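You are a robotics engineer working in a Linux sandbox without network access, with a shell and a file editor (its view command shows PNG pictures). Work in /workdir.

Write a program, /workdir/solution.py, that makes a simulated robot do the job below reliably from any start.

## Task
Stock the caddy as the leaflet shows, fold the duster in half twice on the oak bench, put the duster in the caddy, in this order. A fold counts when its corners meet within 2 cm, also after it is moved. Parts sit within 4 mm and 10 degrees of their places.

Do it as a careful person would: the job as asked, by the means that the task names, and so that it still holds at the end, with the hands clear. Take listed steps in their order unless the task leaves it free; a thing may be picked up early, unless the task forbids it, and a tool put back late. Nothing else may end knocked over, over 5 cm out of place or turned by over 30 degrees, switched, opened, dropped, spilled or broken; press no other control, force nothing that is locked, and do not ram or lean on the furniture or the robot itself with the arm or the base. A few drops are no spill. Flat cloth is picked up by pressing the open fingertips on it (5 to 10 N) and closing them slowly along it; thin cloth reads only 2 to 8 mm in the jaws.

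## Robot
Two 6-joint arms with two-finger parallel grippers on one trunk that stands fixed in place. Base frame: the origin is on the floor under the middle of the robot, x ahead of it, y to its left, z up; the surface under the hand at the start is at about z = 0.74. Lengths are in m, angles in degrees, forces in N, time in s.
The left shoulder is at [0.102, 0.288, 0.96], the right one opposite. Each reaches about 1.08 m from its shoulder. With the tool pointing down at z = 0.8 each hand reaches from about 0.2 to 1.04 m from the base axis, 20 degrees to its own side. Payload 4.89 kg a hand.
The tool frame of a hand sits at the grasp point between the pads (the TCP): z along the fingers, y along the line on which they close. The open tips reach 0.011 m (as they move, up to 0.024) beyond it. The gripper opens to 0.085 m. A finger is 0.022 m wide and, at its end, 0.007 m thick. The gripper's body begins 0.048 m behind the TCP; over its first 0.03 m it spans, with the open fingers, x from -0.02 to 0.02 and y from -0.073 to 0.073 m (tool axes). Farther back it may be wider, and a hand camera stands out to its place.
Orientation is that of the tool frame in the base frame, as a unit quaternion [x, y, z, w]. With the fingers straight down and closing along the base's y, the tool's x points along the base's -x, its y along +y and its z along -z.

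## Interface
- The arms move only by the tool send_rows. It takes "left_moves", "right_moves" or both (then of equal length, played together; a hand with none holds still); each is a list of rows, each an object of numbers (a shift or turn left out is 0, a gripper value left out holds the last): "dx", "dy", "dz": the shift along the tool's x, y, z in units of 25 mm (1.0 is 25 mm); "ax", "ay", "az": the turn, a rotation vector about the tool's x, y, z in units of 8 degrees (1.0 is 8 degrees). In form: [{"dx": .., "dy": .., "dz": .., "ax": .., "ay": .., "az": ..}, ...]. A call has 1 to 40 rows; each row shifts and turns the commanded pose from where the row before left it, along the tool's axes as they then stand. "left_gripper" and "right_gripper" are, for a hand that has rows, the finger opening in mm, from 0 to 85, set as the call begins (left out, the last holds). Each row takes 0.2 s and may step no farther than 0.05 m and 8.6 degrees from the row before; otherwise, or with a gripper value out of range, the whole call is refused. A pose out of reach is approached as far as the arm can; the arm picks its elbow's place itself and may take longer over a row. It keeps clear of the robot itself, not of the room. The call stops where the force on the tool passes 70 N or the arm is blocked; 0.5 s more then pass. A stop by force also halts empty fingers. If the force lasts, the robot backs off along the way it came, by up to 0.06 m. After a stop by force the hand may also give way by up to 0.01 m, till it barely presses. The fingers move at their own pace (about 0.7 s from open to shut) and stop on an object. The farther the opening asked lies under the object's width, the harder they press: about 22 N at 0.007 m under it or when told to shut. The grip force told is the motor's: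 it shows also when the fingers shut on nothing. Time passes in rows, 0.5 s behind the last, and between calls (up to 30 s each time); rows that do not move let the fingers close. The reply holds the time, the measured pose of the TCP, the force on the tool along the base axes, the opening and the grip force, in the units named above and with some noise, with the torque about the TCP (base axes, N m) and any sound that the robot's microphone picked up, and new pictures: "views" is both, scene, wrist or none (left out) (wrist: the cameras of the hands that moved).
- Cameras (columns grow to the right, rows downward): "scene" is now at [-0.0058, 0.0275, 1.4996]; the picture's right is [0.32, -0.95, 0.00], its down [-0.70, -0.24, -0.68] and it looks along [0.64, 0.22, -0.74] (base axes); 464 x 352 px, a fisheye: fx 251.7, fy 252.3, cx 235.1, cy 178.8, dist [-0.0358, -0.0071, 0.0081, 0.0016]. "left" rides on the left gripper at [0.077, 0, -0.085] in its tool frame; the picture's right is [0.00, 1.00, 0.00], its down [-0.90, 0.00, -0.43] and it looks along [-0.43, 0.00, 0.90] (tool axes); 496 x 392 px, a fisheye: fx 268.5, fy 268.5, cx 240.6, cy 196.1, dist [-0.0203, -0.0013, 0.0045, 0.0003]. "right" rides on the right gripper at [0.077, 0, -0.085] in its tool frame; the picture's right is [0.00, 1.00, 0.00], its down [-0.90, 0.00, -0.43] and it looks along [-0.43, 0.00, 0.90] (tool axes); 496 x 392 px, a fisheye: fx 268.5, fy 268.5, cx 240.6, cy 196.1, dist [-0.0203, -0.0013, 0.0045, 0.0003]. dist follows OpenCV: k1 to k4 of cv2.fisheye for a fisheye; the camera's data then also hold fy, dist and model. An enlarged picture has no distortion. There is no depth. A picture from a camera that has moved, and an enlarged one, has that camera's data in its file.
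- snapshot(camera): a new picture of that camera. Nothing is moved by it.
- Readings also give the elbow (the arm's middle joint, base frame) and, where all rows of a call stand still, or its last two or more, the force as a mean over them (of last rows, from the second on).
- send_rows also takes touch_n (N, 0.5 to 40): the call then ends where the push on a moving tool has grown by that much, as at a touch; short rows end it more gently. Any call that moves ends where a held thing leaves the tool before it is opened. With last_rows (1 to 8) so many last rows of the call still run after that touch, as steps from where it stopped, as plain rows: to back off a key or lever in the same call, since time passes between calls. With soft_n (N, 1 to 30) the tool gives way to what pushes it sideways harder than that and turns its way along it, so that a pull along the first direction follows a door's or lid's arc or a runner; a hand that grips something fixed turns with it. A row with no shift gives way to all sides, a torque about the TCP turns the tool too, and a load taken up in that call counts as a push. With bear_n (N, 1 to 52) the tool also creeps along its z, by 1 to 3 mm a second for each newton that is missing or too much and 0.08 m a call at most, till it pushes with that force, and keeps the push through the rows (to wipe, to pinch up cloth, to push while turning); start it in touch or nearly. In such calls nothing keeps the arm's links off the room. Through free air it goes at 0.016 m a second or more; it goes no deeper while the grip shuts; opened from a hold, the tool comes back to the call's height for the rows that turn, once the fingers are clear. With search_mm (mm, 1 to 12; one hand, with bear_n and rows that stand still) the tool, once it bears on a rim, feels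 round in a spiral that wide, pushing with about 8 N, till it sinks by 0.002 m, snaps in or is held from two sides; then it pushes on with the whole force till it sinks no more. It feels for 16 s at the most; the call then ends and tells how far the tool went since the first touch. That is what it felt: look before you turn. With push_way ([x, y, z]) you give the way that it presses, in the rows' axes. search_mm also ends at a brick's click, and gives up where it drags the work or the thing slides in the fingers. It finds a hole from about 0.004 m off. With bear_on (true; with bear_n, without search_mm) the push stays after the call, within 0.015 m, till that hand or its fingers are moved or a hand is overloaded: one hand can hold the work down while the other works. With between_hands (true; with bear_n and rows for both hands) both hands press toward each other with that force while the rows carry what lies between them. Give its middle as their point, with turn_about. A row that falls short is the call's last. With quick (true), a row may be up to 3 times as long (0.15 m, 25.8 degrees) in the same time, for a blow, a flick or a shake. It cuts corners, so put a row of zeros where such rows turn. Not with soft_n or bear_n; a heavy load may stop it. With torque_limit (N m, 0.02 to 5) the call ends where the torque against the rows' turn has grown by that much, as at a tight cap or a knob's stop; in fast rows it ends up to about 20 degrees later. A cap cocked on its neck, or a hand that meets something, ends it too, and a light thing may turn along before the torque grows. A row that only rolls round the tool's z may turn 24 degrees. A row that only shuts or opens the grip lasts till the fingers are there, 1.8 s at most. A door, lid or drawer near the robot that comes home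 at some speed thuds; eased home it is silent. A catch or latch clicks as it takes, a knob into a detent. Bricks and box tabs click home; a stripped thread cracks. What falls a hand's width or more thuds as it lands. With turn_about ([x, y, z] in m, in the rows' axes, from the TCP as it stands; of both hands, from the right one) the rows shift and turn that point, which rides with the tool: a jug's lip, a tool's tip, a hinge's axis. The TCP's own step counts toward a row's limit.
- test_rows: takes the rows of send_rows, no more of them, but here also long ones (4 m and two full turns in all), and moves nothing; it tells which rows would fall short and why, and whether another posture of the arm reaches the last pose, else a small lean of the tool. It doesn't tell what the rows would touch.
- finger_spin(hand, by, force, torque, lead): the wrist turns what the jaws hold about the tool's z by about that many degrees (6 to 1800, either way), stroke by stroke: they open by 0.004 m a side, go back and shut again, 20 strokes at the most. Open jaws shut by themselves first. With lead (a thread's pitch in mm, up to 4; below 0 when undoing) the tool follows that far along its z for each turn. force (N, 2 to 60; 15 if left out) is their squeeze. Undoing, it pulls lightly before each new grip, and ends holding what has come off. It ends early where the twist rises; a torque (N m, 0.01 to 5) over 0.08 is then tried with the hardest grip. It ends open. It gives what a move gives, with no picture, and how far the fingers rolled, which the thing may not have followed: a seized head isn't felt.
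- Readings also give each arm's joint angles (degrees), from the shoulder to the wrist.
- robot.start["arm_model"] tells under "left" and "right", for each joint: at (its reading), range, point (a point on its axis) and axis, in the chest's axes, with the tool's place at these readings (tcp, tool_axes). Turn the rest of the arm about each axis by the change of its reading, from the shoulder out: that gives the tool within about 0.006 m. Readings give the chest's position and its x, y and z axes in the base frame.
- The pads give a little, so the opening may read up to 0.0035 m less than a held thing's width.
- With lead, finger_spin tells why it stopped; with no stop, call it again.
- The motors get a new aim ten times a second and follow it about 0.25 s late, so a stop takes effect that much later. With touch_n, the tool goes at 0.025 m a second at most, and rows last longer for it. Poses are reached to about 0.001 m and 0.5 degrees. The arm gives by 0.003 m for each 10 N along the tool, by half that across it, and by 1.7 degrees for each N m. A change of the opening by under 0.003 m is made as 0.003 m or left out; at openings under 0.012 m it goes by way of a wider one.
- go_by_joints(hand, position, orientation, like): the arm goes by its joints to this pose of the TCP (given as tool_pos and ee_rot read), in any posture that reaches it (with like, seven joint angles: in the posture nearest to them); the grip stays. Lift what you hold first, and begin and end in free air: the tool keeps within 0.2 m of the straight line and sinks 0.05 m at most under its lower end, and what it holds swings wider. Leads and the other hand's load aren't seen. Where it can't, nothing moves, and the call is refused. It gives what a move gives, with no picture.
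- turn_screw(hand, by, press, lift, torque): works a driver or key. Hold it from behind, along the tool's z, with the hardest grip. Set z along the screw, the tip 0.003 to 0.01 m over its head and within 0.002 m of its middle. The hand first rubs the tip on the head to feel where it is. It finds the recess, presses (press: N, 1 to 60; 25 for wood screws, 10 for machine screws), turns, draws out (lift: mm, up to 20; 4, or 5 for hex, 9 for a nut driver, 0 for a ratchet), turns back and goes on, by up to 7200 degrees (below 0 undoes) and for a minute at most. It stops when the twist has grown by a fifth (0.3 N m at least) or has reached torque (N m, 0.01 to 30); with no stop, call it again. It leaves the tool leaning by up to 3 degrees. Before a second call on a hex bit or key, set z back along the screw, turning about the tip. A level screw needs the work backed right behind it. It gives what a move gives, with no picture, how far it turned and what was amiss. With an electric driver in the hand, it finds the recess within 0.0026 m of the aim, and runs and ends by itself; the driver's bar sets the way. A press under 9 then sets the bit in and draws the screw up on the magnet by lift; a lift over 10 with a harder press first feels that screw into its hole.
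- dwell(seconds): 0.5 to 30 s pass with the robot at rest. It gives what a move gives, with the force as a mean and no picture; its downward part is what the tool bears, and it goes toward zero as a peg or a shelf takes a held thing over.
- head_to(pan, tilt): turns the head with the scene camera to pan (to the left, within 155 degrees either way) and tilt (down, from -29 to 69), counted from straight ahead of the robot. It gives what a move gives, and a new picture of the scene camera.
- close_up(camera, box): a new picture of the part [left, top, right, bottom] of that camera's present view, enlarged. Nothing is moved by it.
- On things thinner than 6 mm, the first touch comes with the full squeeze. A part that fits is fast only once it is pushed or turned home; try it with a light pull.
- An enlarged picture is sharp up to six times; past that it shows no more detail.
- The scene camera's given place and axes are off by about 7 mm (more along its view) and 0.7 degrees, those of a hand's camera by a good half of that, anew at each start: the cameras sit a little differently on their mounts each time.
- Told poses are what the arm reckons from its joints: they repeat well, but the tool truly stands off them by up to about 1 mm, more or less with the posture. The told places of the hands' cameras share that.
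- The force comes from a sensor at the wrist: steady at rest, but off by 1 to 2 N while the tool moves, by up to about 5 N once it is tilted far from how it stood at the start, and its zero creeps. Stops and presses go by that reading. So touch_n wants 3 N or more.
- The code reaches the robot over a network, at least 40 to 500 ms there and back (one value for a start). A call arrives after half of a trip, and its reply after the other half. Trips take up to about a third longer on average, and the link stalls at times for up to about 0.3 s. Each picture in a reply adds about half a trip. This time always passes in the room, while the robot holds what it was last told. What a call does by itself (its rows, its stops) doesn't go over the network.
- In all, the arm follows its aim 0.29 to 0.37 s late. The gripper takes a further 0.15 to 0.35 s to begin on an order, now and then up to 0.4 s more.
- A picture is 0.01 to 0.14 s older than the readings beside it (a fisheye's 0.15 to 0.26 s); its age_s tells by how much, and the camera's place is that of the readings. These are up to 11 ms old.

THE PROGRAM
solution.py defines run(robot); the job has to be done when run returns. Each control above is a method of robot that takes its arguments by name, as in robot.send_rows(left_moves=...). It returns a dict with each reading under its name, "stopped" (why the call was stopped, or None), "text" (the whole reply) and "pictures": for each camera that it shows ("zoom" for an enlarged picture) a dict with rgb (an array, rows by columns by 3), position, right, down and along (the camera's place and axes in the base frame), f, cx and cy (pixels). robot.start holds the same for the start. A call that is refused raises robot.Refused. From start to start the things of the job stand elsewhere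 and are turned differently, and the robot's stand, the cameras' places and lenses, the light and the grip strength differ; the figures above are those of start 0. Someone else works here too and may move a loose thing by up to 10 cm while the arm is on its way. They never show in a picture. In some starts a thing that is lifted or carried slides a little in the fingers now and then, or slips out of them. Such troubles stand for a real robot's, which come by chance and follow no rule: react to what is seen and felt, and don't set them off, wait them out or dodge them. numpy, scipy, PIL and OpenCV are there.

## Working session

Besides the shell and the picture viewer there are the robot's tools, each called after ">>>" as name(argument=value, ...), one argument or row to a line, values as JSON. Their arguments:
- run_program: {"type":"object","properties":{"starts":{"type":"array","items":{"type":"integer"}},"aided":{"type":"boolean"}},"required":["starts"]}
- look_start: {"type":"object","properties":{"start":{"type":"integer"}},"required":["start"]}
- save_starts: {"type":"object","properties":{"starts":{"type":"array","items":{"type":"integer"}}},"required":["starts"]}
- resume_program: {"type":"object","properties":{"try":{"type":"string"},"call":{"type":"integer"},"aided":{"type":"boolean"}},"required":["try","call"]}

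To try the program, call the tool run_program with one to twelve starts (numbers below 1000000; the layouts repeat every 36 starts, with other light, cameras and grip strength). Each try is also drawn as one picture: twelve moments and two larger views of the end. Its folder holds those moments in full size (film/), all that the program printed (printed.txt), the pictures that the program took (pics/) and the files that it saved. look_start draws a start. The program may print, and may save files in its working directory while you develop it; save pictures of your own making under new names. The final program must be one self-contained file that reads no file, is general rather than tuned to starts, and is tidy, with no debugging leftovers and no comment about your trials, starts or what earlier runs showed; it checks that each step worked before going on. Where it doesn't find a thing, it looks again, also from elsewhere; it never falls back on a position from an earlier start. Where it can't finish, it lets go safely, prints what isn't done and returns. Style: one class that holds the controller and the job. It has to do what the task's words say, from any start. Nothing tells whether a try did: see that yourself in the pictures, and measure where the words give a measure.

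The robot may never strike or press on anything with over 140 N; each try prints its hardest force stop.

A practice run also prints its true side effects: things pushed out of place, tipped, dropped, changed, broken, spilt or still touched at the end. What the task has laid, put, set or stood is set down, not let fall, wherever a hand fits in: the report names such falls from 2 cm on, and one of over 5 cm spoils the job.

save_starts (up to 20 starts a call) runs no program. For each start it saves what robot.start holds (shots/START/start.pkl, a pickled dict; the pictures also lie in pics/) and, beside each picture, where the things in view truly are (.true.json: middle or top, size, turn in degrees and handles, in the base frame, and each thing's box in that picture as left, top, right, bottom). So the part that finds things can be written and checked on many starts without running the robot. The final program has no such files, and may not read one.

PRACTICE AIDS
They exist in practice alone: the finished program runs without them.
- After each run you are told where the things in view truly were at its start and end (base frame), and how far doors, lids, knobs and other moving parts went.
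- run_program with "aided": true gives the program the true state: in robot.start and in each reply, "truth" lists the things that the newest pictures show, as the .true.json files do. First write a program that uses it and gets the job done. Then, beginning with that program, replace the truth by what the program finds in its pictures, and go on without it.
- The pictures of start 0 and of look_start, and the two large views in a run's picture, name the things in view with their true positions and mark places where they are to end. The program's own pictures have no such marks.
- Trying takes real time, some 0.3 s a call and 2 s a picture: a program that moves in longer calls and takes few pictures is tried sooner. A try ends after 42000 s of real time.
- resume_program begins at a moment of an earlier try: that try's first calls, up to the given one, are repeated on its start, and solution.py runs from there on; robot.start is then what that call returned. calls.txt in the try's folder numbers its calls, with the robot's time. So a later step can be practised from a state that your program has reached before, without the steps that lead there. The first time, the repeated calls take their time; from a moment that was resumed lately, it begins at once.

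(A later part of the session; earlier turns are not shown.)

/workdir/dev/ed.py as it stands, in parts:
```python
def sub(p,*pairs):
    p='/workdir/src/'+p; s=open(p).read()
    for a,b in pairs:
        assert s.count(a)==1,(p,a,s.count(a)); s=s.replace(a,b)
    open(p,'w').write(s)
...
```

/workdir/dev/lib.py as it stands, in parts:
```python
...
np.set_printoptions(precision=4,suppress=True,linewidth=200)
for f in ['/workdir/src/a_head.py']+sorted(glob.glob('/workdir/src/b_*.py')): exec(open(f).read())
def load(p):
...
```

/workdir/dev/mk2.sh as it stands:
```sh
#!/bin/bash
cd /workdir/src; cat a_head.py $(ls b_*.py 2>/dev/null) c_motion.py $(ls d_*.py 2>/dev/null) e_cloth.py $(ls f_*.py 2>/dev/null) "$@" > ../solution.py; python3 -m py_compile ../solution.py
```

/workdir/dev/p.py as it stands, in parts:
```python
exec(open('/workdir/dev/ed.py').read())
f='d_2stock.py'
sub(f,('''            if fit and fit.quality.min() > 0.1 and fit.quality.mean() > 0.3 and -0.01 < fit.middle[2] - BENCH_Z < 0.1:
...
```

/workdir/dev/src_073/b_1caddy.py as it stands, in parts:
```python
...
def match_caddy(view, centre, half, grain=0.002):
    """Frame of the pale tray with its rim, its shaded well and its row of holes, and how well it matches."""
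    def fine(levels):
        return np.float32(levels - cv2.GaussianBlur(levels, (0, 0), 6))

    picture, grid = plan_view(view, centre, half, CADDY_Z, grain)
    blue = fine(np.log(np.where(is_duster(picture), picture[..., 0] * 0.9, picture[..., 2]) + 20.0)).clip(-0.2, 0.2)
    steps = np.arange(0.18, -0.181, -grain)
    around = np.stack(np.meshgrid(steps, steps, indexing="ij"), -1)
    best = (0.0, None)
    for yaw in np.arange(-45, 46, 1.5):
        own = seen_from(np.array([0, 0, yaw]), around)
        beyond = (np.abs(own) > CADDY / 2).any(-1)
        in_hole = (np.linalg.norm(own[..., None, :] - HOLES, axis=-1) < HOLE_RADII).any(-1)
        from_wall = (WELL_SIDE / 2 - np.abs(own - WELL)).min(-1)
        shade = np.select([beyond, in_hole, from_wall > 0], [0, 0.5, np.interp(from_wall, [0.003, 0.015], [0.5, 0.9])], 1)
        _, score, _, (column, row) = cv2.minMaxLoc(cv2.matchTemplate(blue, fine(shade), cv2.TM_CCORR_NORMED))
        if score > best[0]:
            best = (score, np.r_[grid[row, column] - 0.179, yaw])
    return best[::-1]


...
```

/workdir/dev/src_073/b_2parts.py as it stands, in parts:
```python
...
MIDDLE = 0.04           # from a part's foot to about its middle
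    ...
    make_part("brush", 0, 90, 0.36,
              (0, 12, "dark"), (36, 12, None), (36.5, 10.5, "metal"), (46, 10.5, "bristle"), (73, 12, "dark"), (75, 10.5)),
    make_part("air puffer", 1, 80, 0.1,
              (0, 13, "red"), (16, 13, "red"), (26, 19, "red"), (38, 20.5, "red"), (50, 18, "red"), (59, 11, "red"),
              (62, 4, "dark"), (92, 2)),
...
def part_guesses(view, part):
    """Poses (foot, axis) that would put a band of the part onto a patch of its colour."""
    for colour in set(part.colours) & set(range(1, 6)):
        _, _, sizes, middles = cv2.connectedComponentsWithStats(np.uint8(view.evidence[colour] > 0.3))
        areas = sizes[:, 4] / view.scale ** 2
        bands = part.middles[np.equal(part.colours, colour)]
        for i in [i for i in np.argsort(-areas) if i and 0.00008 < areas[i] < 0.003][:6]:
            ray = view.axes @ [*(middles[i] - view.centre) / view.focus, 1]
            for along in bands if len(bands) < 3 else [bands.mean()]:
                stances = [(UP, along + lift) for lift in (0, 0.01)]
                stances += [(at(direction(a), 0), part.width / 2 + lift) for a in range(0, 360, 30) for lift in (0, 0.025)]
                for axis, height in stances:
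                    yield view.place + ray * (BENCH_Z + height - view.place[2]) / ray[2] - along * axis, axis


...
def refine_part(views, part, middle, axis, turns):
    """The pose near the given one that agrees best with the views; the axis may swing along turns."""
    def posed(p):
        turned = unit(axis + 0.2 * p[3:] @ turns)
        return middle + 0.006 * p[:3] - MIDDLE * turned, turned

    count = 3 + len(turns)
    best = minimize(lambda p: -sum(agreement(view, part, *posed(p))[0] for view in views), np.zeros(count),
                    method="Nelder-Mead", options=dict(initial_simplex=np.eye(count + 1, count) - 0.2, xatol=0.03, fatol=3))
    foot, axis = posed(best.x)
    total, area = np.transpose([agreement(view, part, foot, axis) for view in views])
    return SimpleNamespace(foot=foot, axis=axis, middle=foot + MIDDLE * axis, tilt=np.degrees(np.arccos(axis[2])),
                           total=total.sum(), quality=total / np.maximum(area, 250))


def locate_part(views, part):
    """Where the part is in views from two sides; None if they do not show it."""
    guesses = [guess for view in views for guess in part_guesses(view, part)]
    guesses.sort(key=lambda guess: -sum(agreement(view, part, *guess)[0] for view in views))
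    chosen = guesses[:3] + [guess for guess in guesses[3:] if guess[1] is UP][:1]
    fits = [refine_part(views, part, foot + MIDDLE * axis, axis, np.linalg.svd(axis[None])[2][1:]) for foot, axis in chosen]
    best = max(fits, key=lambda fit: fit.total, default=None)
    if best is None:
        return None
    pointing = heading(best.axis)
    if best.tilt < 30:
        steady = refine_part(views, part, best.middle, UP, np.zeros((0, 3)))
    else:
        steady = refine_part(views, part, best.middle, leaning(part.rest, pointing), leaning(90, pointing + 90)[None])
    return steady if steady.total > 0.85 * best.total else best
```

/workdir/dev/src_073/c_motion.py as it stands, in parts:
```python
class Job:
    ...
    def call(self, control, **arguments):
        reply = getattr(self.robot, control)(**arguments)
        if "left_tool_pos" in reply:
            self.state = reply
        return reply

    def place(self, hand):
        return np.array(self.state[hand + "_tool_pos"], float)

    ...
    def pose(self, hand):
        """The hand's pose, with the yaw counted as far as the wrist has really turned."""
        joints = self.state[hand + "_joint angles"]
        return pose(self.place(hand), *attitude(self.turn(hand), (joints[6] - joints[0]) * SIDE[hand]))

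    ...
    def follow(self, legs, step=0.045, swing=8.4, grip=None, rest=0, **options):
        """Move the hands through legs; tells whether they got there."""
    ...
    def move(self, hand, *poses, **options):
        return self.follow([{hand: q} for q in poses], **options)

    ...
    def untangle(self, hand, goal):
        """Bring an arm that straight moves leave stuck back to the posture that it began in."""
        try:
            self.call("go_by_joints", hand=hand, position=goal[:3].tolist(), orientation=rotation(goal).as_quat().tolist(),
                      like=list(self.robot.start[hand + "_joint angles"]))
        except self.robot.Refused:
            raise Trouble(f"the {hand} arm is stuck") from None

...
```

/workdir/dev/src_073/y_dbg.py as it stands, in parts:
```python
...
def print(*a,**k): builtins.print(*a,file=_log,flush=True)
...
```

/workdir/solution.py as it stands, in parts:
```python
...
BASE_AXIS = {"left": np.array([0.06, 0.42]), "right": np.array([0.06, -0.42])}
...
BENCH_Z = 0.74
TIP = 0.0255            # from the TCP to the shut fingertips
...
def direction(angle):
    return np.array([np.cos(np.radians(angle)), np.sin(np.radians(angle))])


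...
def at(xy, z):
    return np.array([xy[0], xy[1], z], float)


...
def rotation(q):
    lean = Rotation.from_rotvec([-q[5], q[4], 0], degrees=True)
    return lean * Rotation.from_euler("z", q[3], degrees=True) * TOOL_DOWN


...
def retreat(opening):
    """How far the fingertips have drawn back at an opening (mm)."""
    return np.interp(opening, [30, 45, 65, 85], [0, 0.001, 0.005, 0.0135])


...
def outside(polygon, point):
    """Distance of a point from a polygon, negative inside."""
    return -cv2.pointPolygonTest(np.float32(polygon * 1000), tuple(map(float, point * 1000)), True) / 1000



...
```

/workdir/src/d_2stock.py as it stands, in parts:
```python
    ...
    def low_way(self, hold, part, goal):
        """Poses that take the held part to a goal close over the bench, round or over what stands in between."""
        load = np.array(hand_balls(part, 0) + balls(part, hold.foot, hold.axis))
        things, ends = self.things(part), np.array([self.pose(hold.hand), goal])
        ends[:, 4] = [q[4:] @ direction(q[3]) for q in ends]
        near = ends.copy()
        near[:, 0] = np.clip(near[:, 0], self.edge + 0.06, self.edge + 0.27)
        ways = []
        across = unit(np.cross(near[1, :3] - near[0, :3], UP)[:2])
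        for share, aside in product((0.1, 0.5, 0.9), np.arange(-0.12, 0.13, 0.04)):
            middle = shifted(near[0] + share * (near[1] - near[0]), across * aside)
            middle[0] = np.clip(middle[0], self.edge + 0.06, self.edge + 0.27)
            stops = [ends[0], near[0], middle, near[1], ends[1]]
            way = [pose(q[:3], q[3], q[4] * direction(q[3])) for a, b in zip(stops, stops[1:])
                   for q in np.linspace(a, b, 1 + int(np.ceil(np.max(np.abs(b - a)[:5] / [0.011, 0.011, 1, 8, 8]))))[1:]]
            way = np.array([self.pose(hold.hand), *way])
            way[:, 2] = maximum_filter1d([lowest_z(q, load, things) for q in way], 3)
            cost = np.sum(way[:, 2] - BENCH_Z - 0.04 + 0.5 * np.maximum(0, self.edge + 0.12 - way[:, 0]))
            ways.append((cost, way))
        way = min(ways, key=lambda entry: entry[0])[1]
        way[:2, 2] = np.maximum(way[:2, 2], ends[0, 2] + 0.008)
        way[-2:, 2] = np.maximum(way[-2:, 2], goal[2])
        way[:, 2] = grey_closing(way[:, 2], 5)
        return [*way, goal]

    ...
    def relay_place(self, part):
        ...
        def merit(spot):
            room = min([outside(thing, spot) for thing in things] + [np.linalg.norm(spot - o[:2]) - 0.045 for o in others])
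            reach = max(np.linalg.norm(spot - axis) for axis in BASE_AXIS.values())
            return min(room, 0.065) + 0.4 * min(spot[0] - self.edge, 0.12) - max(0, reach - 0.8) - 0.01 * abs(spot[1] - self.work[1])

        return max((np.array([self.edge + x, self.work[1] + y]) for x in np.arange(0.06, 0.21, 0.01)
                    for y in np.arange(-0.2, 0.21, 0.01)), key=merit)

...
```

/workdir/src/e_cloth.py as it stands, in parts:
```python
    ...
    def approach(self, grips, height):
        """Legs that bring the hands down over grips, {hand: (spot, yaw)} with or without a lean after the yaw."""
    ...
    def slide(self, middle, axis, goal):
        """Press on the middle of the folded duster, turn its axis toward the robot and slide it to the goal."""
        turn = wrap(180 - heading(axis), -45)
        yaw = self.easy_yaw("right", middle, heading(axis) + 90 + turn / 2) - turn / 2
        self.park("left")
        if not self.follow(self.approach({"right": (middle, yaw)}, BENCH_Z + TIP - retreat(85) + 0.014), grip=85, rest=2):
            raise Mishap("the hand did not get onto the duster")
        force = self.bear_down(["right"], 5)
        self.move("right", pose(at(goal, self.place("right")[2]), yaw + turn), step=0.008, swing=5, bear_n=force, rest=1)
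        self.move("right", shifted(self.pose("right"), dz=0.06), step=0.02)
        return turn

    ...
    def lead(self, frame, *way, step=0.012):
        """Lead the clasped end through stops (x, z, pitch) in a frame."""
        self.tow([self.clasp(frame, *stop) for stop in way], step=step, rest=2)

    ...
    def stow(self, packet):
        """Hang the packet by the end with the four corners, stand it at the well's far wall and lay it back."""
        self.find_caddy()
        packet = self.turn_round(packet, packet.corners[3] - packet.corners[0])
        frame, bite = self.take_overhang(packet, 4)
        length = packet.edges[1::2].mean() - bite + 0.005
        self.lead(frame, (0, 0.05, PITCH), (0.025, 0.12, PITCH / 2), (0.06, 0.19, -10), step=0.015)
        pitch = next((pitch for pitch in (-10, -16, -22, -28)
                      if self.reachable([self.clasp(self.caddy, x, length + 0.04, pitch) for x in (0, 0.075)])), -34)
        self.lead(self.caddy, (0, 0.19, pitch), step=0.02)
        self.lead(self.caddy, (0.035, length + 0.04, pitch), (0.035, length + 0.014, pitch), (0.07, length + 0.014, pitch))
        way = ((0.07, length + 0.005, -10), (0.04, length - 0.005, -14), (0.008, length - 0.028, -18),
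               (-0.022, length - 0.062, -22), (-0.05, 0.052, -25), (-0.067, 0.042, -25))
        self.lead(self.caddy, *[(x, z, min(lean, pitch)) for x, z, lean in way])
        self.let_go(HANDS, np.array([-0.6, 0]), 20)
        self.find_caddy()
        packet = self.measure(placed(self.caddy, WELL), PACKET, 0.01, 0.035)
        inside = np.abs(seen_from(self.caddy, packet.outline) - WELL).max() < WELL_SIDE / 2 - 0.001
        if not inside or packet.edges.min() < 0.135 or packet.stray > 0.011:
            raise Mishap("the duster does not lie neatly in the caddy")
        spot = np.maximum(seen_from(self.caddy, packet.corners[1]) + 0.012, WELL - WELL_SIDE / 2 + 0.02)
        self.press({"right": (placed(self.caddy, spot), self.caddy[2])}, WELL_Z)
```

```bash
cd /workdir && python3 - <<'EOF'
exec(open('/workdir/dev/ed.py').read())
sub('b_1caddy.py',("""        shade = np.select([beyond, in_hole, from_wall > 0], [0, 0.5, np.interp(from_wall, [0.003, 0.015], [0.5, 0.9])], 1)
""","""        floor = np.interp(from_wall, [0.003, 0.015], [0.5, 0.9])
        shade = np.select([beyond, in_hole, from_wall > 0], [0, 0.5, floor], 1)
"""))
sub('b_2parts.py',("""              (0, 12, "dark"), (36, 12, None), (36.5, 10.5, "metal"), (46, 10.5, "bristle"), (73, 12, "dark"), (75, 10.5)),
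""","""              (0, 12, "dark"), (36, 12, None), (36.5, 10.5, "metal"), (46, 10.5, "bristle"), (73, 12, "dark"),
              (75, 10.5)),
"""),
("""                stances += [(at(direction(a), 0), part.width / 2 + lift) for a in range(0, 360, 30) for lift in (0, 0.025)]
""","""                stances += [(at(direction(a), 0), part.width / 2 + lift)
                            for a in range(0, 360, 30) for lift in (0, 0.025)]
"""),
("""                    method="Nelder-Mead", options=dict(initial_simplex=np.eye(count + 1, count) - 0.2, xatol=0.03, fatol=3))
""","""                    method="Nelder-Mead",
                    options=dict(initial_simplex=np.eye(count + 1, count) - 0.2, xatol=0.03, fatol=3))
"""),
("""    fits = [refine_part(views, part, foot + MIDDLE * axis, axis, np.linalg.svd(axis[None])[2][1:]) for foot, axis in chosen]
""","""    fits = [refine_part(views, part, foot + MIDDLE * axis, axis, np.linalg.svd(axis[None])[2][1:])
            for foot, axis in chosen]
"""))
sub('c_motion.py',("""            self.call("go_by_joints", hand=hand, position=goal[:3].tolist(), orientation=rotation(goal).as_quat().tolist(),
                      like=list(self.robot.start[hand + "_joint angles"]))
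""","""            self.call("go_by_joints", hand=hand, position=goal[:3].tolist(),
                      orientation=rotation(goal).as_quat().tolist(), like=list(self.robot.start[hand + "_joint angles"]))
"""))
sub('d_2stock.py',("""            way = [pose(q[:3], q[3], q[4] * direction(q[3])) for a, b in zip(stops, stops[1:])
                   for q in np.linspace(a, b, 1 + int(np.ceil(np.max(np.abs(b - a)[:5] / [0.011, 0.011, 1, 8, 8]))))[1:]]
""","""            counts = np.ceil(np.max(np.abs(np.diff(stops, axis=0))[:, :5] / [0.011, 0.011, 1, 8, 8], axis=1))
            way = [pose(q[:3], q[3], q[4] * direction(q[3]))
                   for a, b, count in zip(stops, stops[1:], counts) for q in np.linspace(a, b, 1 + int(count))[1:]]
"""),
("""            room = min([outside(thing, spot) for thing in things] + [np.linalg.norm(spot - o[:2]) - 0.045 for o in others])
            reach = max(np.linalg.norm(spot - axis) for axis in BASE_AXIS.values())
            return min(room, 0.065) + 0.4 * min(spot[0] - self.edge, 0.12) - max(0, reach - 0.8) - 0.01 * abs(spot[1] - self.work[1])
""","""            room = min([outside(thing, spot) for thing in things]
                       + [np.linalg.norm(spot - other[:2]) - 0.045 for other in others])
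            reach = max(np.linalg.norm(spot - axis) for axis in BASE_AXIS.values())
            return (min(room, 0.065) + 0.4 * min(spot[0] - self.edge, 0.12)
                    - max(0, reach - 0.8) - 0.01 * abs(spot[1] - self.work[1]))
"""))
sub('e_cloth.py',("""        if not self.follow(self.approach({"right": (middle, yaw)}, BENCH_Z + TIP - retreat(85) + 0.014), grip=85, rest=2):
""","""        legs = self.approach({"right": (middle, yaw)}, BENCH_Z + TIP - retreat(85) + 0.014)
        if not self.follow(legs, grip=85, rest=2):
"""),
("""        self.move("right", pose(at(goal, self.place("right")[2]), yaw + turn), step=0.008, swing=5, bear_n=force, rest=1)
""","""        end = pose(at(goal, self.place("right")[2]), yaw + turn)
        self.move("right", end, step=0.008, swing=5, bear_n=force, rest=1)
"""),
("""        self.lead(self.caddy, (0.035, length + 0.04, pitch), (0.035, length + 0.014, pitch), (0.07, length + 0.014, pitch))
""","""        self.lead(self.caddy, *[(x, length + z, pitch) for x, z in ((0.035, 0.04), (0.035, 0.014), (0.07, 0.014))])
"""))
EOF
bash dev/mk2.sh; awk 'length>120{print FILENAME":"FNR": "length}' solution.py; grep -n -B3 -A3 '^CADDY = \|^COLOURS = \|^class Job' solution.py; diff <(cat dev/src_073/e_cloth.py) src/e_cloth.py | head -120
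```

```text
solution.py:553: 121
193-
194-
195-
196:CADDY = np.array([0.264, 0.212])     # along and across its own axes
197-CADDY_Z = 0.77
198-HOLE_Z = 0.7685                      # where the chamfer of a hole ends
199-HOLES = np.array([[0.102, 0.076], [0.102, 0.024], [0.102, -0.030], [0.102, -0.078]])
--
279-    return grid[np.argmax(np.min(steps, axis=0)), 0, 0]
280-
281-
282:COLOURS = (None, "red", "green", "blue", "white", "dark", "metal", "bristle")
283-UP = np.array([0.0, 0.0, 1.0])
284-MIDDLE = 0.04           # from a part's foot to about its middle
285-SLANTS = (((-14, 20), (-14, -20)), ((-26, 0), (6, 0)), ((-8, 30), (-8, -2)), ((-8, -30), (-8, 2)))
--
441-        steady = refine_part(views, part, best.middle, leaning(part.rest, pointing), leaning(90, pointing + 90)[None])
442-    return steady if steady.total > 0.85 * best.total else best
443-
444:class Job:
445-    """The controller of the two arms and their cameras, and the job that it does."""
446-
447-    def __init__(self, robot):
55d54
<         free = pushes()
60d58
<         self.debug("BEAR", free, pushes(), _, [mm(self.place(h)[2] - BENCH_Z - TIP) for h in hands])
233d230
<                 self.debug("SHEET", sheet)
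269d265
<         self.debug("HANG")
271d266
<         self.debug("LAID")
291c286,287
<         if not self.follow(self.approach({"right": (middle, yaw)}, BENCH_Z + TIP - retreat(85) + 0.014), grip=85, rest=2):
---
>         legs = self.approach({"right": (middle, yaw)}, BENCH_Z + TIP - retreat(85) + 0.014)
>         if not self.follow(legs, grip=85, rest=2):
294,295c290,291
<         self.move("right", pose(at(goal, self.place("right")[2]), yaw + turn), step=0.008, swing=5, bear_n=force, rest=1)
<         self.debug("SLID", round(turn), self.state["right_wrist_force"])
---
>         end = pose(at(goal, self.place("right")[2]), yaw + turn)
>         self.move("right", end, step=0.008, swing=5, bear_n=force, rest=1)
324d319
<             self.debug("JUT", mm(jut), mm(self.edge - end(-1)[:, 0]), round(wrap(heading(axis) - 180), 1))
365d359
<         self.debug("JAWS")
379d372
<         self.debug("FAR", corner_of(outline, [1, 1]) - self.work[:2])
386d378
<         self.debug("HANG")
392d383
<         self.debug("LAID")
408d398
<         self.debug("HANG")
412,413c402
<         self.lead(self.caddy, (0.035, length + 0.04, pitch), (0.035, length + 0.014, pitch), (0.07, length + 0.014, pitch))
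<         self.debug("HANG")
---
>         self.lead(self.caddy, *[(x, length + z, pitch) for x, z in ((0.035, 0.04), (0.035, 0.014), (0.07, 0.014))])
417d405
<         self.debug("LAID")
418a407
>         self.find_caddy()
425d413
<         self.debug("FINAL")
```

```bash
cd /workdir && python3 - <<'EOF'
exec(open('/workdir/dev/ed.py').read())
sub('c_motion.py',("""            self.call("go_by_joints", hand=hand, position=goal[:3].tolist(),
                      orientation=rotation(goal).as_quat().tolist(), like=list(self.robot.start[hand + "_joint angles"]))
""","""            self.call("go_by_joints", hand=hand, like=list(self.robot.start[hand + "_joint angles"]),
                      position=goal[:3].tolist(), orientation=rotation(goal).as_quat().tolist())
"""))
import re
p='/workdir/src/c_motion.py'; s=open(p).read(); open(p,'w').write('\n'+s)
p='/workdir/src/b_1caddy.py'; s=open(p).read(); print(repr(s[:20])); 
p='/workdir/src/a_head.py'; s=open(p).read(); print(repr(s[-30:])); open(p,'w').write(s.rstrip('\n')+'\n')
EOF
bash dev/mk2.sh; awk 'length>120{print FILENAME":"FNR": "length}' solution.py; grep -n -B3 -A1 '^CADDY = \|^COLOURS = \|^class Job' solution.py; python3 -m pyflakes solution.py 2>&1 | head; cp solution.py dev/solution_074.py; md5sum solution.py
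```

```text
'\n\nCADDY = np.array(['
'point * 1000)), True) / 1000\n\n'
192-    return -cv2.pointPolygonTest(np.float32(polygon * 1000), tuple(map(float, point * 1000)), True) / 1000
193-
194-
195:CADDY = np.array([0.264, 0.212])     # along and across its own axes
196-CADDY_Z = 0.77
--
278-    return grid[np.argmax(np.min(steps, axis=0)), 0, 0]
279-
280-
281:COLOURS = (None, "red", "green", "blue", "white", "dark", "metal", "bristle")
282-UP = np.array([0.0, 0.0, 1.0])
--
441-    return steady if steady.total > 0.85 * best.total else best
442-
443-
444:class Job:
445-    """The controller of the two arms and their cameras, and the job that it does."""
python3.13: No module named pyflakes
b28dd5dd3082582b1a0c2f9a9777c15c  solution.py
```

>>> run_program(
  starts=[288,289,290,291,292,293,294,295,296,297,298,322],
  aided=false,
)

```text
start 288: the program ran to its end; ended at 2102 s after 930 calls; force stops 0; side effects: none; picture: runs/074_start288/film.png
truly, at the start (base frame, m): stubby brush middle [0.499, 0.344, 0.786], turned -158.0 degrees; air puffer middle [0.643, 0.434, 0.795], turned 141.0 degrees; cleaner bottle middle [0.582, 0.459, 0.785], turned 41.0 degrees; swab tube middle [0.435, 0.467, 0.783], turned -29.0 degrees; duster middle [0.638, 0.136, 0.759], its own corners [[0.581, 0.111, 0.741], [0.549, 0.187, 0.741], [0.624, 0.12, 0.776], [0.659, 0.075, 0.741]], 21% lying open; oak bench top [0.678, 0.08, 0.74], turned -90.0 degrees; caddy top [0.521, -0.225, 0.746], turned -90.0 degrees; cleaning job board middle [0.548, 0.415, 0.744], turned -90.0 degrees; caddy middle [0.548, -0.225, 0.755], turned -90.0 degrees; leaflet middle [0.846, 0.062, 0.873], turned -99.0 degrees
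truly, at the end (base frame, m): stubby brush middle [0.651, -0.149, 0.791], turned -167.0 degrees; air puffer middle [0.652, -0.201, 0.8], turned 117.0 degrees; cleaner bottle middle [0.651, -0.255, 0.79], turned -96.0 degrees; swab tube middle [0.652, -0.303, 0.788], turned -54.0 degrees; duster middle [0.519, -0.227, 0.75], its own corners [[0.444, -0.305, 0.748], [0.448, -0.303, 0.747], [0.449, -0.302, 0.761], [0.442, -0.297, 0.758]], 27% lying open; oak bench top [0.678, 0.08, 0.74], turned -90.0 degrees; caddy top [0.522, -0.225, 0.746], turned -90.0 degrees; cleaning job board middle [0.548, 0.415, 0.744], turned -90.0 degrees
truly, parts that move: door lever turns from 0 (shut) to 40 (open) degrees: -0 at the start, -0 to -0 on the way, -0 at the end
Folding anew: the first fold is not neat.
Folding anew: the first fold is not neat.
Done: the caddy is stocked, and the duster lies in it, folded twice.

start 289: the program ran to its end; ended at 1097 s after 634 calls; force stops 0; side effects: none; picture: runs/074_start289/film.png
truly, at the start (base frame, m): stubby brush middle [0.679, 0.363, 0.786], turned -134.0 degrees; air puffer middle [0.487, 0.298, 0.795], turned -100.0 degrees; cleaner bottle middle [0.474, 0.385, 0.785], turned 51.0 degrees; swab tube middle [0.609, 0.349, 0.783], turned -93.0 degrees; duster middle [0.688, 0.004, 0.761], its own corners [[0.632, -0.032, 0.741], [0.588, 0.053, 0.741], [0.728, -0.046, 0.779], [0.7, -0.05, 0.745]], 21% lying open; caddy top [0.571, -0.325, 0.746], turned -90.0 degrees; cleaning job board middle [0.59, 0.311, 0.744], turned -91.0 degrees; caddy middle [0.598, -0.325, 0.755], turned -90.0 degrees; leaflet middle [0.874, 0.041, 0.873], turned -96.0 degrees
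truly, at the end (base frame, m): stubby brush middle [0.701, -0.246, 0.791], turned 112.0 degrees; air puffer middle [0.701, -0.298, 0.8], turned 154.0 degrees; cleaner bottle middle [0.7, -0.351, 0.79], turned 42.0 degrees; swab tube middle [0.7, -0.4, 0.788], turned 144.0 degrees; duster middle [0.571, -0.325, 0.75], its own corners [[0.493, -0.397, 0.747], [0.499, -0.391, 0.764], [0.492, -0.397, 0.756], [0.497, -0.396, 0.753]], 27% lying open; oak bench top [0.728, -0.02, 0.74], turned -90.0 degrees; caddy top [0.571, -0.32, 0.746], turned -91.0 degrees; cleaning job board middle [0.59, 0.311, 0.744], turned -91.0 degrees; caddy middle [0.598, -0.321, 0.755], turned -91.0 degrees
truly, parts that move: door lever turns from 0 (shut) to 40 (open) degrees: -0 at the start, -0 to -0 on the way, -0 at the end
Done: the caddy is stocked, and the duster lies in it, folded twice.

start 290: the program ran to its end; ended at 3024 s after 1310 calls; force stops 0; side effects: none; picture: runs/074_start290/film.png
truly, at the start (base frame, m): stubby brush middle [0.524, 0.291, 0.786], turned -1.0 degrees; air puffer middle [0.649, 0.345, 0.795], turned 60.0 degrees; cleaner bottle middle [0.656, 0.254, 0.754], turned 0.0 degrees; swab tube middle [0.483, 0.337, 0.783], turned -104.0 degrees; duster middle [0.684, 0.045, 0.758], its own corners [[0.628, 0.005, 0.741], [0.589, 0.09, 0.741], [0.742, 0.022, 0.741], [0.697, -0.048, 0.741]], 24% lying open; oak bench top [0.728, 0.03, 0.74], turned -90.0 degrees; caddy top [0.571, -0.275, 0.746], turned -90.0 degrees; caddy middle [0.598, -0.275, 0.755], turned -90.0 degrees; cleaning job board middle [0.598, 0.365, 0.744], turned -90.0 degrees
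truly, at the end (base frame, m): stubby brush middle [0.701, -0.198, 0.791], turned 64.0 degrees; air puffer middle [0.701, -0.251, 0.8], turned -50.0 degrees; cleaner bottle middle [0.701, -0.305, 0.79], turned 100.0 degrees; swab tube middle [0.701, -0.353, 0.788], turned 130.0 degrees; duster middle [0.57, -0.278, 0.75], its own corners [[0.497, -0.354, 0.761], [0.499, -0.353, 0.747], [0.497, -0.354, 0.749], [0.494, -0.353, 0.75]], 27% lying open; oak bench top [0.728, 0.03, 0.74], turned -90.0 degrees; caddy top [0.572, -0.275, 0.746], turned -90.0 degrees; cleaning job board middle [0.598, 0.365, 0.744], turned -90.0 degrees; caddy middle [0.599, -0.275, 0.755], turned -90.0 degrees
Folding anew: the end of the duster was not caught cleanly.
Folding anew: the first fold is not neat.
Folding anew: the end of the duster was not caught cleanly.
Done: the caddy is stocked, and the duster lies in it, folded twice.

start 291: the program ran to its end; ended at 2174 s after 1135 calls; force stops 0; side effects: none; picture: runs/074_start291/film.png
truly, at the start (base frame, m): stubby brush middle [0.761, 0.425, 0.752], turned -92.0 degrees; air puffer middle [0.623, 0.42, 0.795], turned -4.0 degrees; cleaner bottle middle [0.509, 0.29, 0.754], turned -2.0 degrees; swab tube middle [0.555, 0.484, 0.783], turned 78.0 degrees; duster middle [0.614, 0.087, 0.759], its own corners [[0.54, 0.021, 0.741], [0.505, 0.121, 0.741], [0.723, 0.087, 0.759], [0.638, 0.004, 0.741]], 26% lying open; oak bench top [0.728, 0.08, 0.74], turned -90.0 degrees; caddy top [0.571, -0.225, 0.746], turned -90.0 degrees; cleaning job board middle [0.598, 0.415, 0.744], turned -90.0 degrees; caddy middle [0.598, -0.225, 0.755], turned -90.0 degrees; leaflet middle [0.891, 0.15, 0.873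], turned -87.0 degrees
truly, at the end (base frame, m): stubby brush middle [0.7, -0.151, 0.791], turned -90.0 degrees; air puffer middle [0.7, -0.202, 0.8], turned -47.0 degrees; cleaner bottle middle [0.701, -0.256, 0.79], turned 64.0 degrees; swab tube middle [0.701, -0.304, 0.788], turned 64.0 degrees; duster middle [0.571, -0.232, 0.75], its own corners [[0.493, -0.305, 0.758], [0.499, -0.307, 0.753], [0.507, -0.296, 0.771], [0.495, -0.299, 0.76]], 26% lying open; oak bench top [0.728, 0.08, 0.74], turned -90.0 degrees; caddy top [0.571, -0.226, 0.746], turned -90.0 degrees; cleaning job board middle [0.598, 0.415, 0.744], turned -90.0 degrees
truly, parts that move: door lever turns from 0 (shut) to 40 (open) degrees: -0 at the start, -0 to -0 on the way, -0 at the end
Folding anew: the first fold is not neat.
Folding anew: the end of the duster was not caught cleanly.
Done: the caddy is stocked, and the duster lies in it, folded twice.

start 292: the program ran to its end; ended at 3537 s after 1709 calls; force stops 0; side effects: none; picture: runs/074_start292/film.png
truly, at the start (base frame, m): stubby brush middle [0.639, 0.45, 0.786], turned -144.0 degrees; air puffer middle [0.513, 0.48, 0.795], turned -8.0 degrees; cleaner bottle middle [0.668, 0.387, 0.785], turned 97.0 degrees; swab tube middle [0.597, 0.461, 0.783], turned 119.0 degrees; duster middle [0.718, 0.129, 0.762], its own corners [[0.663, 0.102, 0.741], [0.637, 0.184, 0.741], [0.799, 0.139, 0.741], [0.748, 0.027, 0.741]], 22% lying open; oak bench top [0.778, 0.13, 0.74], turned -90.0 degrees; caddy top [0.621, -0.175, 0.746], turned -90.0 degrees; cleaning job board middle [0.623, 0.431, 0.744], turned -103.0 degrees; caddy middle [0.648, -0.175, 0.755], turned -90.0 degrees
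truly, at the end (base frame, m): stubby brush middle [0.75, -0.098, 0.791], turned -125.0 degrees; air puffer middle [0.751, -0.151, 0.8], turned -27.0 degrees; cleaner bottle middle [0.751, -0.205, 0.79], turned -22.0 degrees; swab tube middle [0.751, -0.253, 0.788], turned -9.0 degrees; duster middle [0.822, 0.131, 0.748], its own corners [[0.69, 0.078, 0.742], [0.867, 0.26, 0.752], [0.694, 0.18, 0.741], [0.873, -0.016, 0.75]], 45% lying open; oak bench top [0.778, 0.13, 0.74], turned -90.0 degrees; caddy top [0.621, -0.175, 0.746], turned -90.0 degrees; cleaning job board middle [0.623, 0.431, 0.744], turned -103.0 degrees
Folding anew: the first fold is not neat.
Folding anew: the first fold is not neat.
Not done: folding the duster and putting it in the caddy (the duster would not lie open).

start 293: the program ran to its end; ended at 1264 s after 669 calls; force stops 0; side effects: none; picture: runs/074_start293/film.png
truly, at the start (base frame, m): stubby brush middle [0.577, 0.311, 0.786], turned -43.0 degrees; air puffer middle [0.426, 0.362, 0.795], turned 84.0 degrees; cleaner bottle middle [0.454, 0.432, 0.785], turned 13.0 degrees; swab tube middle [0.665, 0.39, 0.783], turned 20.0 degrees; duster middle [0.619, 0.037, 0.759], its own corners [[0.56, -0.011, 0.741], [0.527, 0.083, 0.741], [0.69, 0.0, 0.741], [0.666, -0.058, 0.741]], 22% lying open; oak bench top [0.678, 0.03, 0.74], turned -90.0 degrees; caddy top [0.521, -0.275, 0.746], turned -90.0 degrees; cleaning job board middle [0.548, 0.365, 0.744], turned -90.0 degrees; caddy middle [0.548, -0.275, 0.755], turned -90.0 degrees; leaflet middle [0.851, 0.035, 0.873], turned -96.0 degrees
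truly, at the end (base frame, m): stubby brush middle [0.652, -0.201, 0.791], turned -48.0 degrees; air puffer middle [0.651, -0.253, 0.8], turned -72.0 degrees; cleaner bottle middle [0.65, -0.307, 0.79], turned -137.0 degrees; swab tube middle [0.648, -0.356, 0.788], turned -118.0 degrees; duster middle [0.519, -0.277, 0.75], its own corners [[0.444, -0.351, 0.749], [0.445, -0.35, 0.748], [0.447, -0.35, 0.76], [0.444, -0.35, 0.753]], 27% lying open; oak bench top [0.678, 0.03, 0.74], turned -90.0 degrees; caddy top [0.521, -0.273, 0.746], turned -92.0 degrees; cleaning job board middle [0.548, 0.365, 0.744], turned -90.0 degrees; caddy middle [0.548, -0.274, 0.755], turned -92.0 degrees
truly, parts that move: door lever turns from 0 (shut) to 40 (open) degrees: -0 at the start, -0 to -0 on the way, -0 at the end
Done: the caddy is stocked, and the duster lies in it, folded twice.

start 294: the program ran to its end; ended at 1307 s after 789 calls; force stops 0; side effects: none; picture: runs/074_start294/film.png
truly, at the start (base frame, m): stubby brush middle [0.576, 0.358, 0.786], turned -56.0 degrees; air puffer middle [0.782, 0.34, 0.761], turned -98.0 degrees; cleaner bottle middle [0.584, 0.277, 0.785], turned -105.0 degrees; swab tube middle [0.646, 0.244, 0.783], turned 160.0 degrees; duster middle [0.662, -0.008, 0.764], its own corners [[0.608, -0.057, 0.741], [0.565, 0.022, 0.746], [0.688, -0.027, 0.798], [0.68, -0.11, 0.741]], 19% lying open; oak bench top [0.728, -0.02, 0.74], turned -90.0 degrees; caddy top [0.571, -0.325, 0.746], turned -90.0 degrees; cleaning job board middle [0.598, 0.315, 0.744], turned -90.0 degrees; caddy middle [0.598, -0.325, 0.755], turned -90.0 degrees; leaflet middle [0.924, 0.064, 0.873], turned -90.0 degrees
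truly, at the end (base frame, m): stubby brush middle [0.7, -0.25, 0.791], turned -148.0 degrees; air puffer middle [0.7, -0.302, 0.8], turned 175.0 degrees; cleaner bottle middle [0.7, -0.355, 0.79], turned 133.0 degrees; swab tube middle [0.699, -0.403, 0.788], turned 46.0 degrees; duster middle [0.571, -0.327, 0.75], its own corners [[0.492, -0.401, 0.755], [0.497, -0.401, 0.75], [0.495, -0.401, 0.747], [0.5, -0.401, 0.755]], 27% lying open; oak bench top [0.728, -0.02, 0.74], turned -90.0 degrees; caddy top [0.571, -0.325, 0.746], turned -90.0 degrees; cleaning job board middle [0.598, 0.315, 0.744], turned -90.0 degrees; caddy middle [0.598, -0.325, 0.755], turned -90.0 degrees
truly, parts that move: door lever turns from 0 (shut) to 40 (open) degrees: -0 at the start, -0 to -0 on the way, -0 at the end
Done: the caddy is stocked, and the duster lies in it, folded twice.

start 295: the program ran to its end; ended at 904 s after 557 calls; force stops 0; side effects: none; picture: runs/074_start295/film.png
truly, at the start (base frame, m): stubby brush middle [0.58, 0.335, 0.786], turned 75.0 degrees; air puffer middle [0.772, 0.321, 0.795], turned -52.0 degrees; cleaner bottle middle [0.665, 0.342, 0.785], turned -105.0 degrees; swab tube middle [0.535, 0.411, 0.783], turned -122.0 degrees; duster middle [0.701, 0.087, 0.759], its own corners [[0.617, 0.042, 0.743], [0.614, 0.15, 0.741], [0.683, 0.078, 0.789], [0.701, -0.018, 0.741]], 22% lying open; oak bench top [0.778, 0.03, 0.74], turned -90.0 degrees; caddy top [0.621, -0.275, 0.746], turned -90.0 degrees; cleaning job board middle [0.648, 0.365, 0.744], turned -90.0 degrees; caddy middle [0.648, -0.275, 0.755], turned -90.0 degrees
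truly, at the end (base frame, m): stubby brush middle [0.75, -0.196, 0.791], turned 69.0 degrees; air puffer middle [0.751, -0.249, 0.8], turned -167.0 degrees; cleaner bottle middle [0.751, -0.302, 0.79], turned -106.0 degrees; swab tube middle [0.751, -0.35, 0.788], turned 106.0 degrees; duster middle [0.621, -0.279, 0.75], its own corners [[0.548, -0.354, 0.747], [0.545, -0.351, 0.76], [0.543, -0.353, 0.751], [0.549, -0.354, 0.749]], 27% lying open; oak bench top [0.778, 0.03, 0.74], turned -90.0 degrees; caddy top [0.622, -0.273, 0.746], turned -90.0 degrees; cleaning job board middle [0.648, 0.365, 0.744], turned -90.0 degrees
truly, parts that move: door lever turns from 0 (shut) to 40 (open) degrees: -0 at the start, -0 to -0 on the way, -0 at the end
Done: the caddy is stocked, and the duster lies in it, folded twice.

start 296: the program ran to its end; ended at 1112 s after 639 calls; force stops 0; side effects: none; picture: runs/074_start296/film.png
truly, at the start (base frame, m): stubby brush middle [0.528, 0.537, 0.786], turned 50.0 degrees; air puffer middle [0.572, 0.336, 0.761], turned 5.0 degrees; cleaner bottle middle [0.675, 0.351, 0.754], turned 4.0 degrees; swab tube middle [0.49, 0.469, 0.783], turned 165.0 degrees; duster middle [0.618, 0.153, 0.762], its own corners [[0.561, 0.091, 0.752], [0.531, 0.193, 0.741], [0.643, 0.113, 0.79], [0.689, 0.073, 0.741]], 19% lying open; oak bench top [0.678, 0.13, 0.74], turned -90.0 degrees; caddy top [0.521, -0.175, 0.746], turned -90.0 degrees; cleaning job board middle [0.548, 0.465, 0.744], turned -90.0 degrees; caddy middle [0.548, -0.175, 0.755], turned -90.0 degrees; leaflet middle [0.802, 0.177, 0.873], turned -93.0 degrees
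truly, at the end (base frame, m): stubby brush middle [0.649, -0.099, 0.791], turned 25.0 degrees; air puffer middle [0.65, -0.15, 0.8], turned 48.0 degrees; cleaner bottle middle [0.65, -0.204, 0.79], turned 178.0 degrees; swab tube middle [0.65, -0.252, 0.788], turned 25.0 degrees; duster middle [0.526, -0.163, 0.756], its own corners [[0.448, -0.254, 0.747], [0.559, -0.098, 0.748], [0.465, -0.253, 0.758], [0.444, -0.244, 0.755]], 26% lying open; oak bench top [0.678, 0.13, 0.74], turned -90.0 degrees; caddy top [0.521, -0.175, 0.746], turned -90.0 degrees; cleaning job board middle [0.548, 0.465, 0.744], turned -90.0 degrees
Done: the caddy is stocked, and the duster lies in it, folded twice.

start 297: the program ran to its end; ended at 1100 s after 622 calls; force stops 0; side effects: none; picture: runs/074_start297/film.png
truly, at the start (base frame, m): stubby brush middle [0.659, 0.195, 0.752], turned 180.0 degrees; air puffer middle [0.654, 0.305, 0.795], turned 57.0 degrees; cleaner bottle middle [0.558, 0.201, 0.754], turned 2.0 degrees; swab tube middle [0.433, 0.262, 0.783], turned 98.0 degrees; duster middle [0.592, 0.032, 0.761], its own corners [[0.512, -0.005, 0.741], [0.499, 0.084, 0.741], [0.596, 0.001, 0.781], [0.633, -0.048, 0.741]], 21% lying open; oak bench top [0.678, -0.02, 0.74], turned -90.0 degrees; caddy top [0.521, -0.325, 0.746], turned -90.0 degrees; caddy middle [0.548, -0.325, 0.755], turned -90.0 degrees; cleaning job board middle [0.548, 0.315, 0.744], turned -90.0 degrees; leaflet middle [0.844, 0.063, 0.873], turned -93.0 degrees
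truly, at the end (base frame, m): stubby brush middle [0.65, -0.253, 0.791], turned -156.0 degrees; air puffer middle [0.649, -0.305, 0.8], turned -72.0 degrees; cleaner bottle middle [0.649, -0.359, 0.79], turned 88.0 degrees; swab tube middle [0.649, -0.407, 0.788], turned -7.0 degrees; duster middle [0.518, -0.333, 0.75], its own corners [[0.45, -0.407, 0.756], [0.441, -0.409, 0.75], [0.442, -0.408, 0.749], [0.444, -0.408, 0.747]], 26% lying open; oak bench top [0.678, -0.02, 0.74], turned -90.0 degrees; caddy top [0.521, -0.327, 0.746], turned -90.0 degrees; cleaning job board middle [0.548, 0.315, 0.744], turned -90.0 degrees; caddy middle [0.548, -0.327, 0.755], turned -90.0 degrees
truly, parts that move: door lever turns from 0 (shut) to 40 (open) degrees: -0 at the start, -0 to -0 on the way, -0 at the end
Done: the caddy is stocked, and the duster lies in it, folded twice.

start 298: the program ran to its end; ended at 1308 s after 708 calls; force stops 0; side effects: none; picture: runs/074_start298/film.png
truly, at the start (base frame, m): stubby brush middle [0.641, 0.329, 0.786], turned 164.0 degrees; air puffer middle [0.499, 0.374, 0.795], turned -80.0 degrees; cleaner bottle middle [0.718, 0.204, 0.754], turned -176.0 degrees; swab tube middle [0.591, 0.322, 0.783], turned 78.0 degrees; duster middle [0.707, 0.038, 0.759], its own corners [[0.647, 0.012, 0.741], [0.61, 0.086, 0.741], [0.733, -0.01, 0.77], [0.723, -0.045, 0.746]], 20% lying open; oak bench top [0.728, -0.02, 0.74], turned -90.0 degrees; caddy top [0.571, -0.325, 0.746], turned -90.0 degrees; cleaning job board middle [0.598, 0.315, 0.744], turned -90.0 degrees; caddy middle [0.598, -0.325, 0.755], turned -90.0 degrees; leaflet middle [0.905, -0.042, 0.873], turned -95.0 degrees
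truly, at the end (base frame, m): stubby brush middle [0.699, -0.249, 0.791], turned 45.0 degrees; air puffer middle [0.701, -0.301, 0.8], turned 154.0 degrees; cleaner bottle middle [0.7, -0.356, 0.79], turned -3.0 degrees; swab tube middle [0.7, -0.404, 0.788], turned -38.0 degrees; duster middle [0.572, -0.33, 0.75], its own corners [[0.498, -0.405, 0.747], [0.501, -0.405, 0.751], [0.497, -0.409, 0.753], [0.507, -0.405, 0.762]], 27% lying open; oak bench top [0.728, -0.02, 0.74], turned -90.0 degrees; caddy top [0.571, -0.325, 0.746], turned -90.0 degrees; cleaning job board middle [0.598, 0.315, 0.744], turned -90.0 degrees; caddy middle [0.598, -0.325, 0.755], turned -90.0 degrees
Folding anew: the first fold is not neat.
Done: the caddy is stocked, and the duster lies in it, folded twice.

start 322: the program ran to its end; ended at 1245 s after 621 calls; force stops 0; side effects: none; picture: runs/074_start322/film.png
truly, at the start (base frame, m): stubby brush middle [0.665, 0.318, 0.786], turned 171.0 degrees; air puffer middle [0.471, 0.326, 0.761], turned -81.0 degrees; cleaner bottle middle [0.748, 0.296, 0.785], turned -105.0 degrees; swab tube middle [0.616, 0.304, 0.783], turned -176.0 degrees; duster middle [0.676, -0.06, 0.76], its own corners [[0.623, -0.116, 0.741], [0.58, -0.017, 0.741], [0.688, -0.099, 0.795], [0.734, -0.141, 0.741]], 20% lying open; oak bench top [0.778, -0.07, 0.74], turned -90.0 degrees; caddy top [0.621, -0.375, 0.746], turned -90.0 degrees; cleaning job board middle [0.648, 0.265, 0.744], turned -90.0 degrees; caddy middle [0.648, -0.375, 0.755], turned -90.0 degrees; leaflet middle [0.968, -0.076, 0.873], turned -93.0 degrees
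truly, at the end (base frame, m): stubby brush middle [0.75, -0.3, 0.791], turned 174.0 degrees; air puffer middle [0.75, -0.352, 0.8], turned 147.0 degrees; cleaner bottle middle [0.75, -0.407, 0.79], turned 145.0 degrees; swab tube middle [0.75, -0.455, 0.788], turned 71.0 degrees; duster middle [0.623, -0.379, 0.75], its own corners [[0.547, -0.451, 0.747], [0.548, -0.454, 0.748], [0.544, -0.455, 0.755], [0.553, -0.456, 0.756]], 27% lying open; oak bench top [0.778, -0.07, 0.74], turned -90.0 degrees; caddy top [0.621, -0.376, 0.746], turned -90.0 degrees; caddy middle [0.648, -0.376, 0.755], turned -90.0 degrees
truly, parts that move: door lever turns from 0 (shut) to 40 (open) degrees: -0 at the start, -0 to -0 on the way, -0 at the end
Done: the caddy is stocked, and the duster lies in it, folded twice.
```

```bash
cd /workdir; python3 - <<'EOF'
import numpy as np
E={288:[[0.444,-0.305,0.748],[0.448,-0.303,0.747],[0.449,-0.302,0.761],[0.442,-0.297,0.758]],
289:[[0.493,-0.397,0.747],[0.499,-0.391,0.764],[0.492,-0.397,0.756],[0.497,-0.396,0.753]],
290:[[0.497,-0.354,0.761],[0.499,-0.353,0.747],[0.497,-0.354,0.749],[0.494,-0.353,0.75]],
291:[[0.493,-0.305,0.758],[0.499,-0.307,0.753],[0.507,-0.296,0.771],[0.495,-0.299,0.76]],
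293:[[0.444,-0.351,0.749],[0.445,-0.35,0.748],[0.447,-0.35,0.76],[0.444,-0.35,0.753]],
294:[[0.492,-0.401,0.755],[0.497,-0.401,0.75],[0.495,-0.401,0.747],[0.5,-0.401,0.755]],
295:[[0.548,-0.354,0.747],[0.545,-0.351,0.76],[0.543,-0.353,0.751],[0.549,-0.354,0.749]],
296:[[0.448,-0.254,0.747],[0.559,-0.098,0.748],[0.465,-0.253,0.758],[0.444,-0.244,0.755]],
297:[[0.45,-0.407,0.756],[0.441,-0.409,0.75],[0.442,-0.408,0.749],[0.444,-0.408,0.747]],
298:[[0.498,-0.405,0.747],[0.501,-0.405,0.751],[0.497,-0.409,0.753],[0.507,-0.405,0.762]],
322:[[0.547,-0.451,0.747],[0.548,-0.454,0.748],[0.544,-0.455,0.755],[0.553,-0.456,0.756]]}
for k,c in E.items():
    c=np.array(c); print(k, round(np.linalg.norm(c[:,None]-c,axis=-1).max()*1000,1), round(np.linalg.norm(c[:,None,:2]-c[:,:2],axis=-1).max()*1000,1))
EOF
ls runs/074_start296 runs/074_start296/film; ls runs/074_start296/pics | wc -l; ls runs/074_start296/pics | tail -30; tail -5 runs/074_start296/calls.txt; cat dev/mont.py
```

```text
288 14.2 8.6
289 19.0 9.2
290 14.2 5.0
291 22.6 16.6
293 12.2 3.2
294 9.4 8.0
295 13.7 6.1
296 191.5 191.5
297 11.0 9.2
298 17.5 10.8
322 11.9 9.1
runs/074_start296:
calls.txt
film
film.png
pics
printed.txt
solution.py

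runs/074_start296/film:
00_0s.png
01_41s.png
02_82s.png
03_135s.png
04_191s.png
05_270s.png
06_380s.png
07_526s.png
08_683s.png
09_843s.png
10_987s.png
11_1112s.png
372
563_zoom.json
563_zoom.png
580_zoom.json
580_zoom.png
601_zoom.json
601_zoom.png
608_zoom.json
608_zoom.png
615_zoom.json
615_zoom.png
627_zoom.json
627_zoom.png
629_zoom.json
629_zoom.png
636_zoom.json
636_zoom.png
645_zoom.json
645_zoom.png
652_zoom.json
652_zoom.png
659_zoom.json
659_zoom.png
667_zoom.json
667_zoom.png
688_zoom.json
688_zoom.png
690_zoom.json
690_zoom.png
696_zoom.json
696_zoom.png
635 1104.8 s send_rows
636 1105.7 s send_rows
637 1108.7 s send_rows
638 1108.7 s close_up
639 1112.3 s send_rows
import sys
from PIL import Image, ImageDraw
def mont(files,out,cols,scale=1.0,labels=None):
    ims=[Image.open(f).convert('RGB') if isinstance(f,str) else Image.fromarray(f) for f in files]
    ims=[i.resize((int(i.width*scale),int(i.height*scale)),Image.LANCZOS) for i in ims]
    w=max(i.width for i in ims);h=max(i.height for i in ims)
    rows=(len(ims)+cols-1)//cols
    M=Image.new('RGB',(w*cols,h*rows))
    d=ImageDraw.Draw(M)
    for k,i in enumerate(ims):
        M.paste(i,((k%cols)*w,(k//cols)*h))
        lab=labels[k] if labels else (files[k][-28:] if isinstance(files[k],str) else str(k))
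        d.text(((k%cols)*w+2,(k//cols)*h+2),lab,fill=(255,0,255))
    M.save(out)
if __name__=='__main__':
    mont(sys.argv[4:],sys.argv[1],int(sys.argv[2]),float(sys.argv[3]))
```

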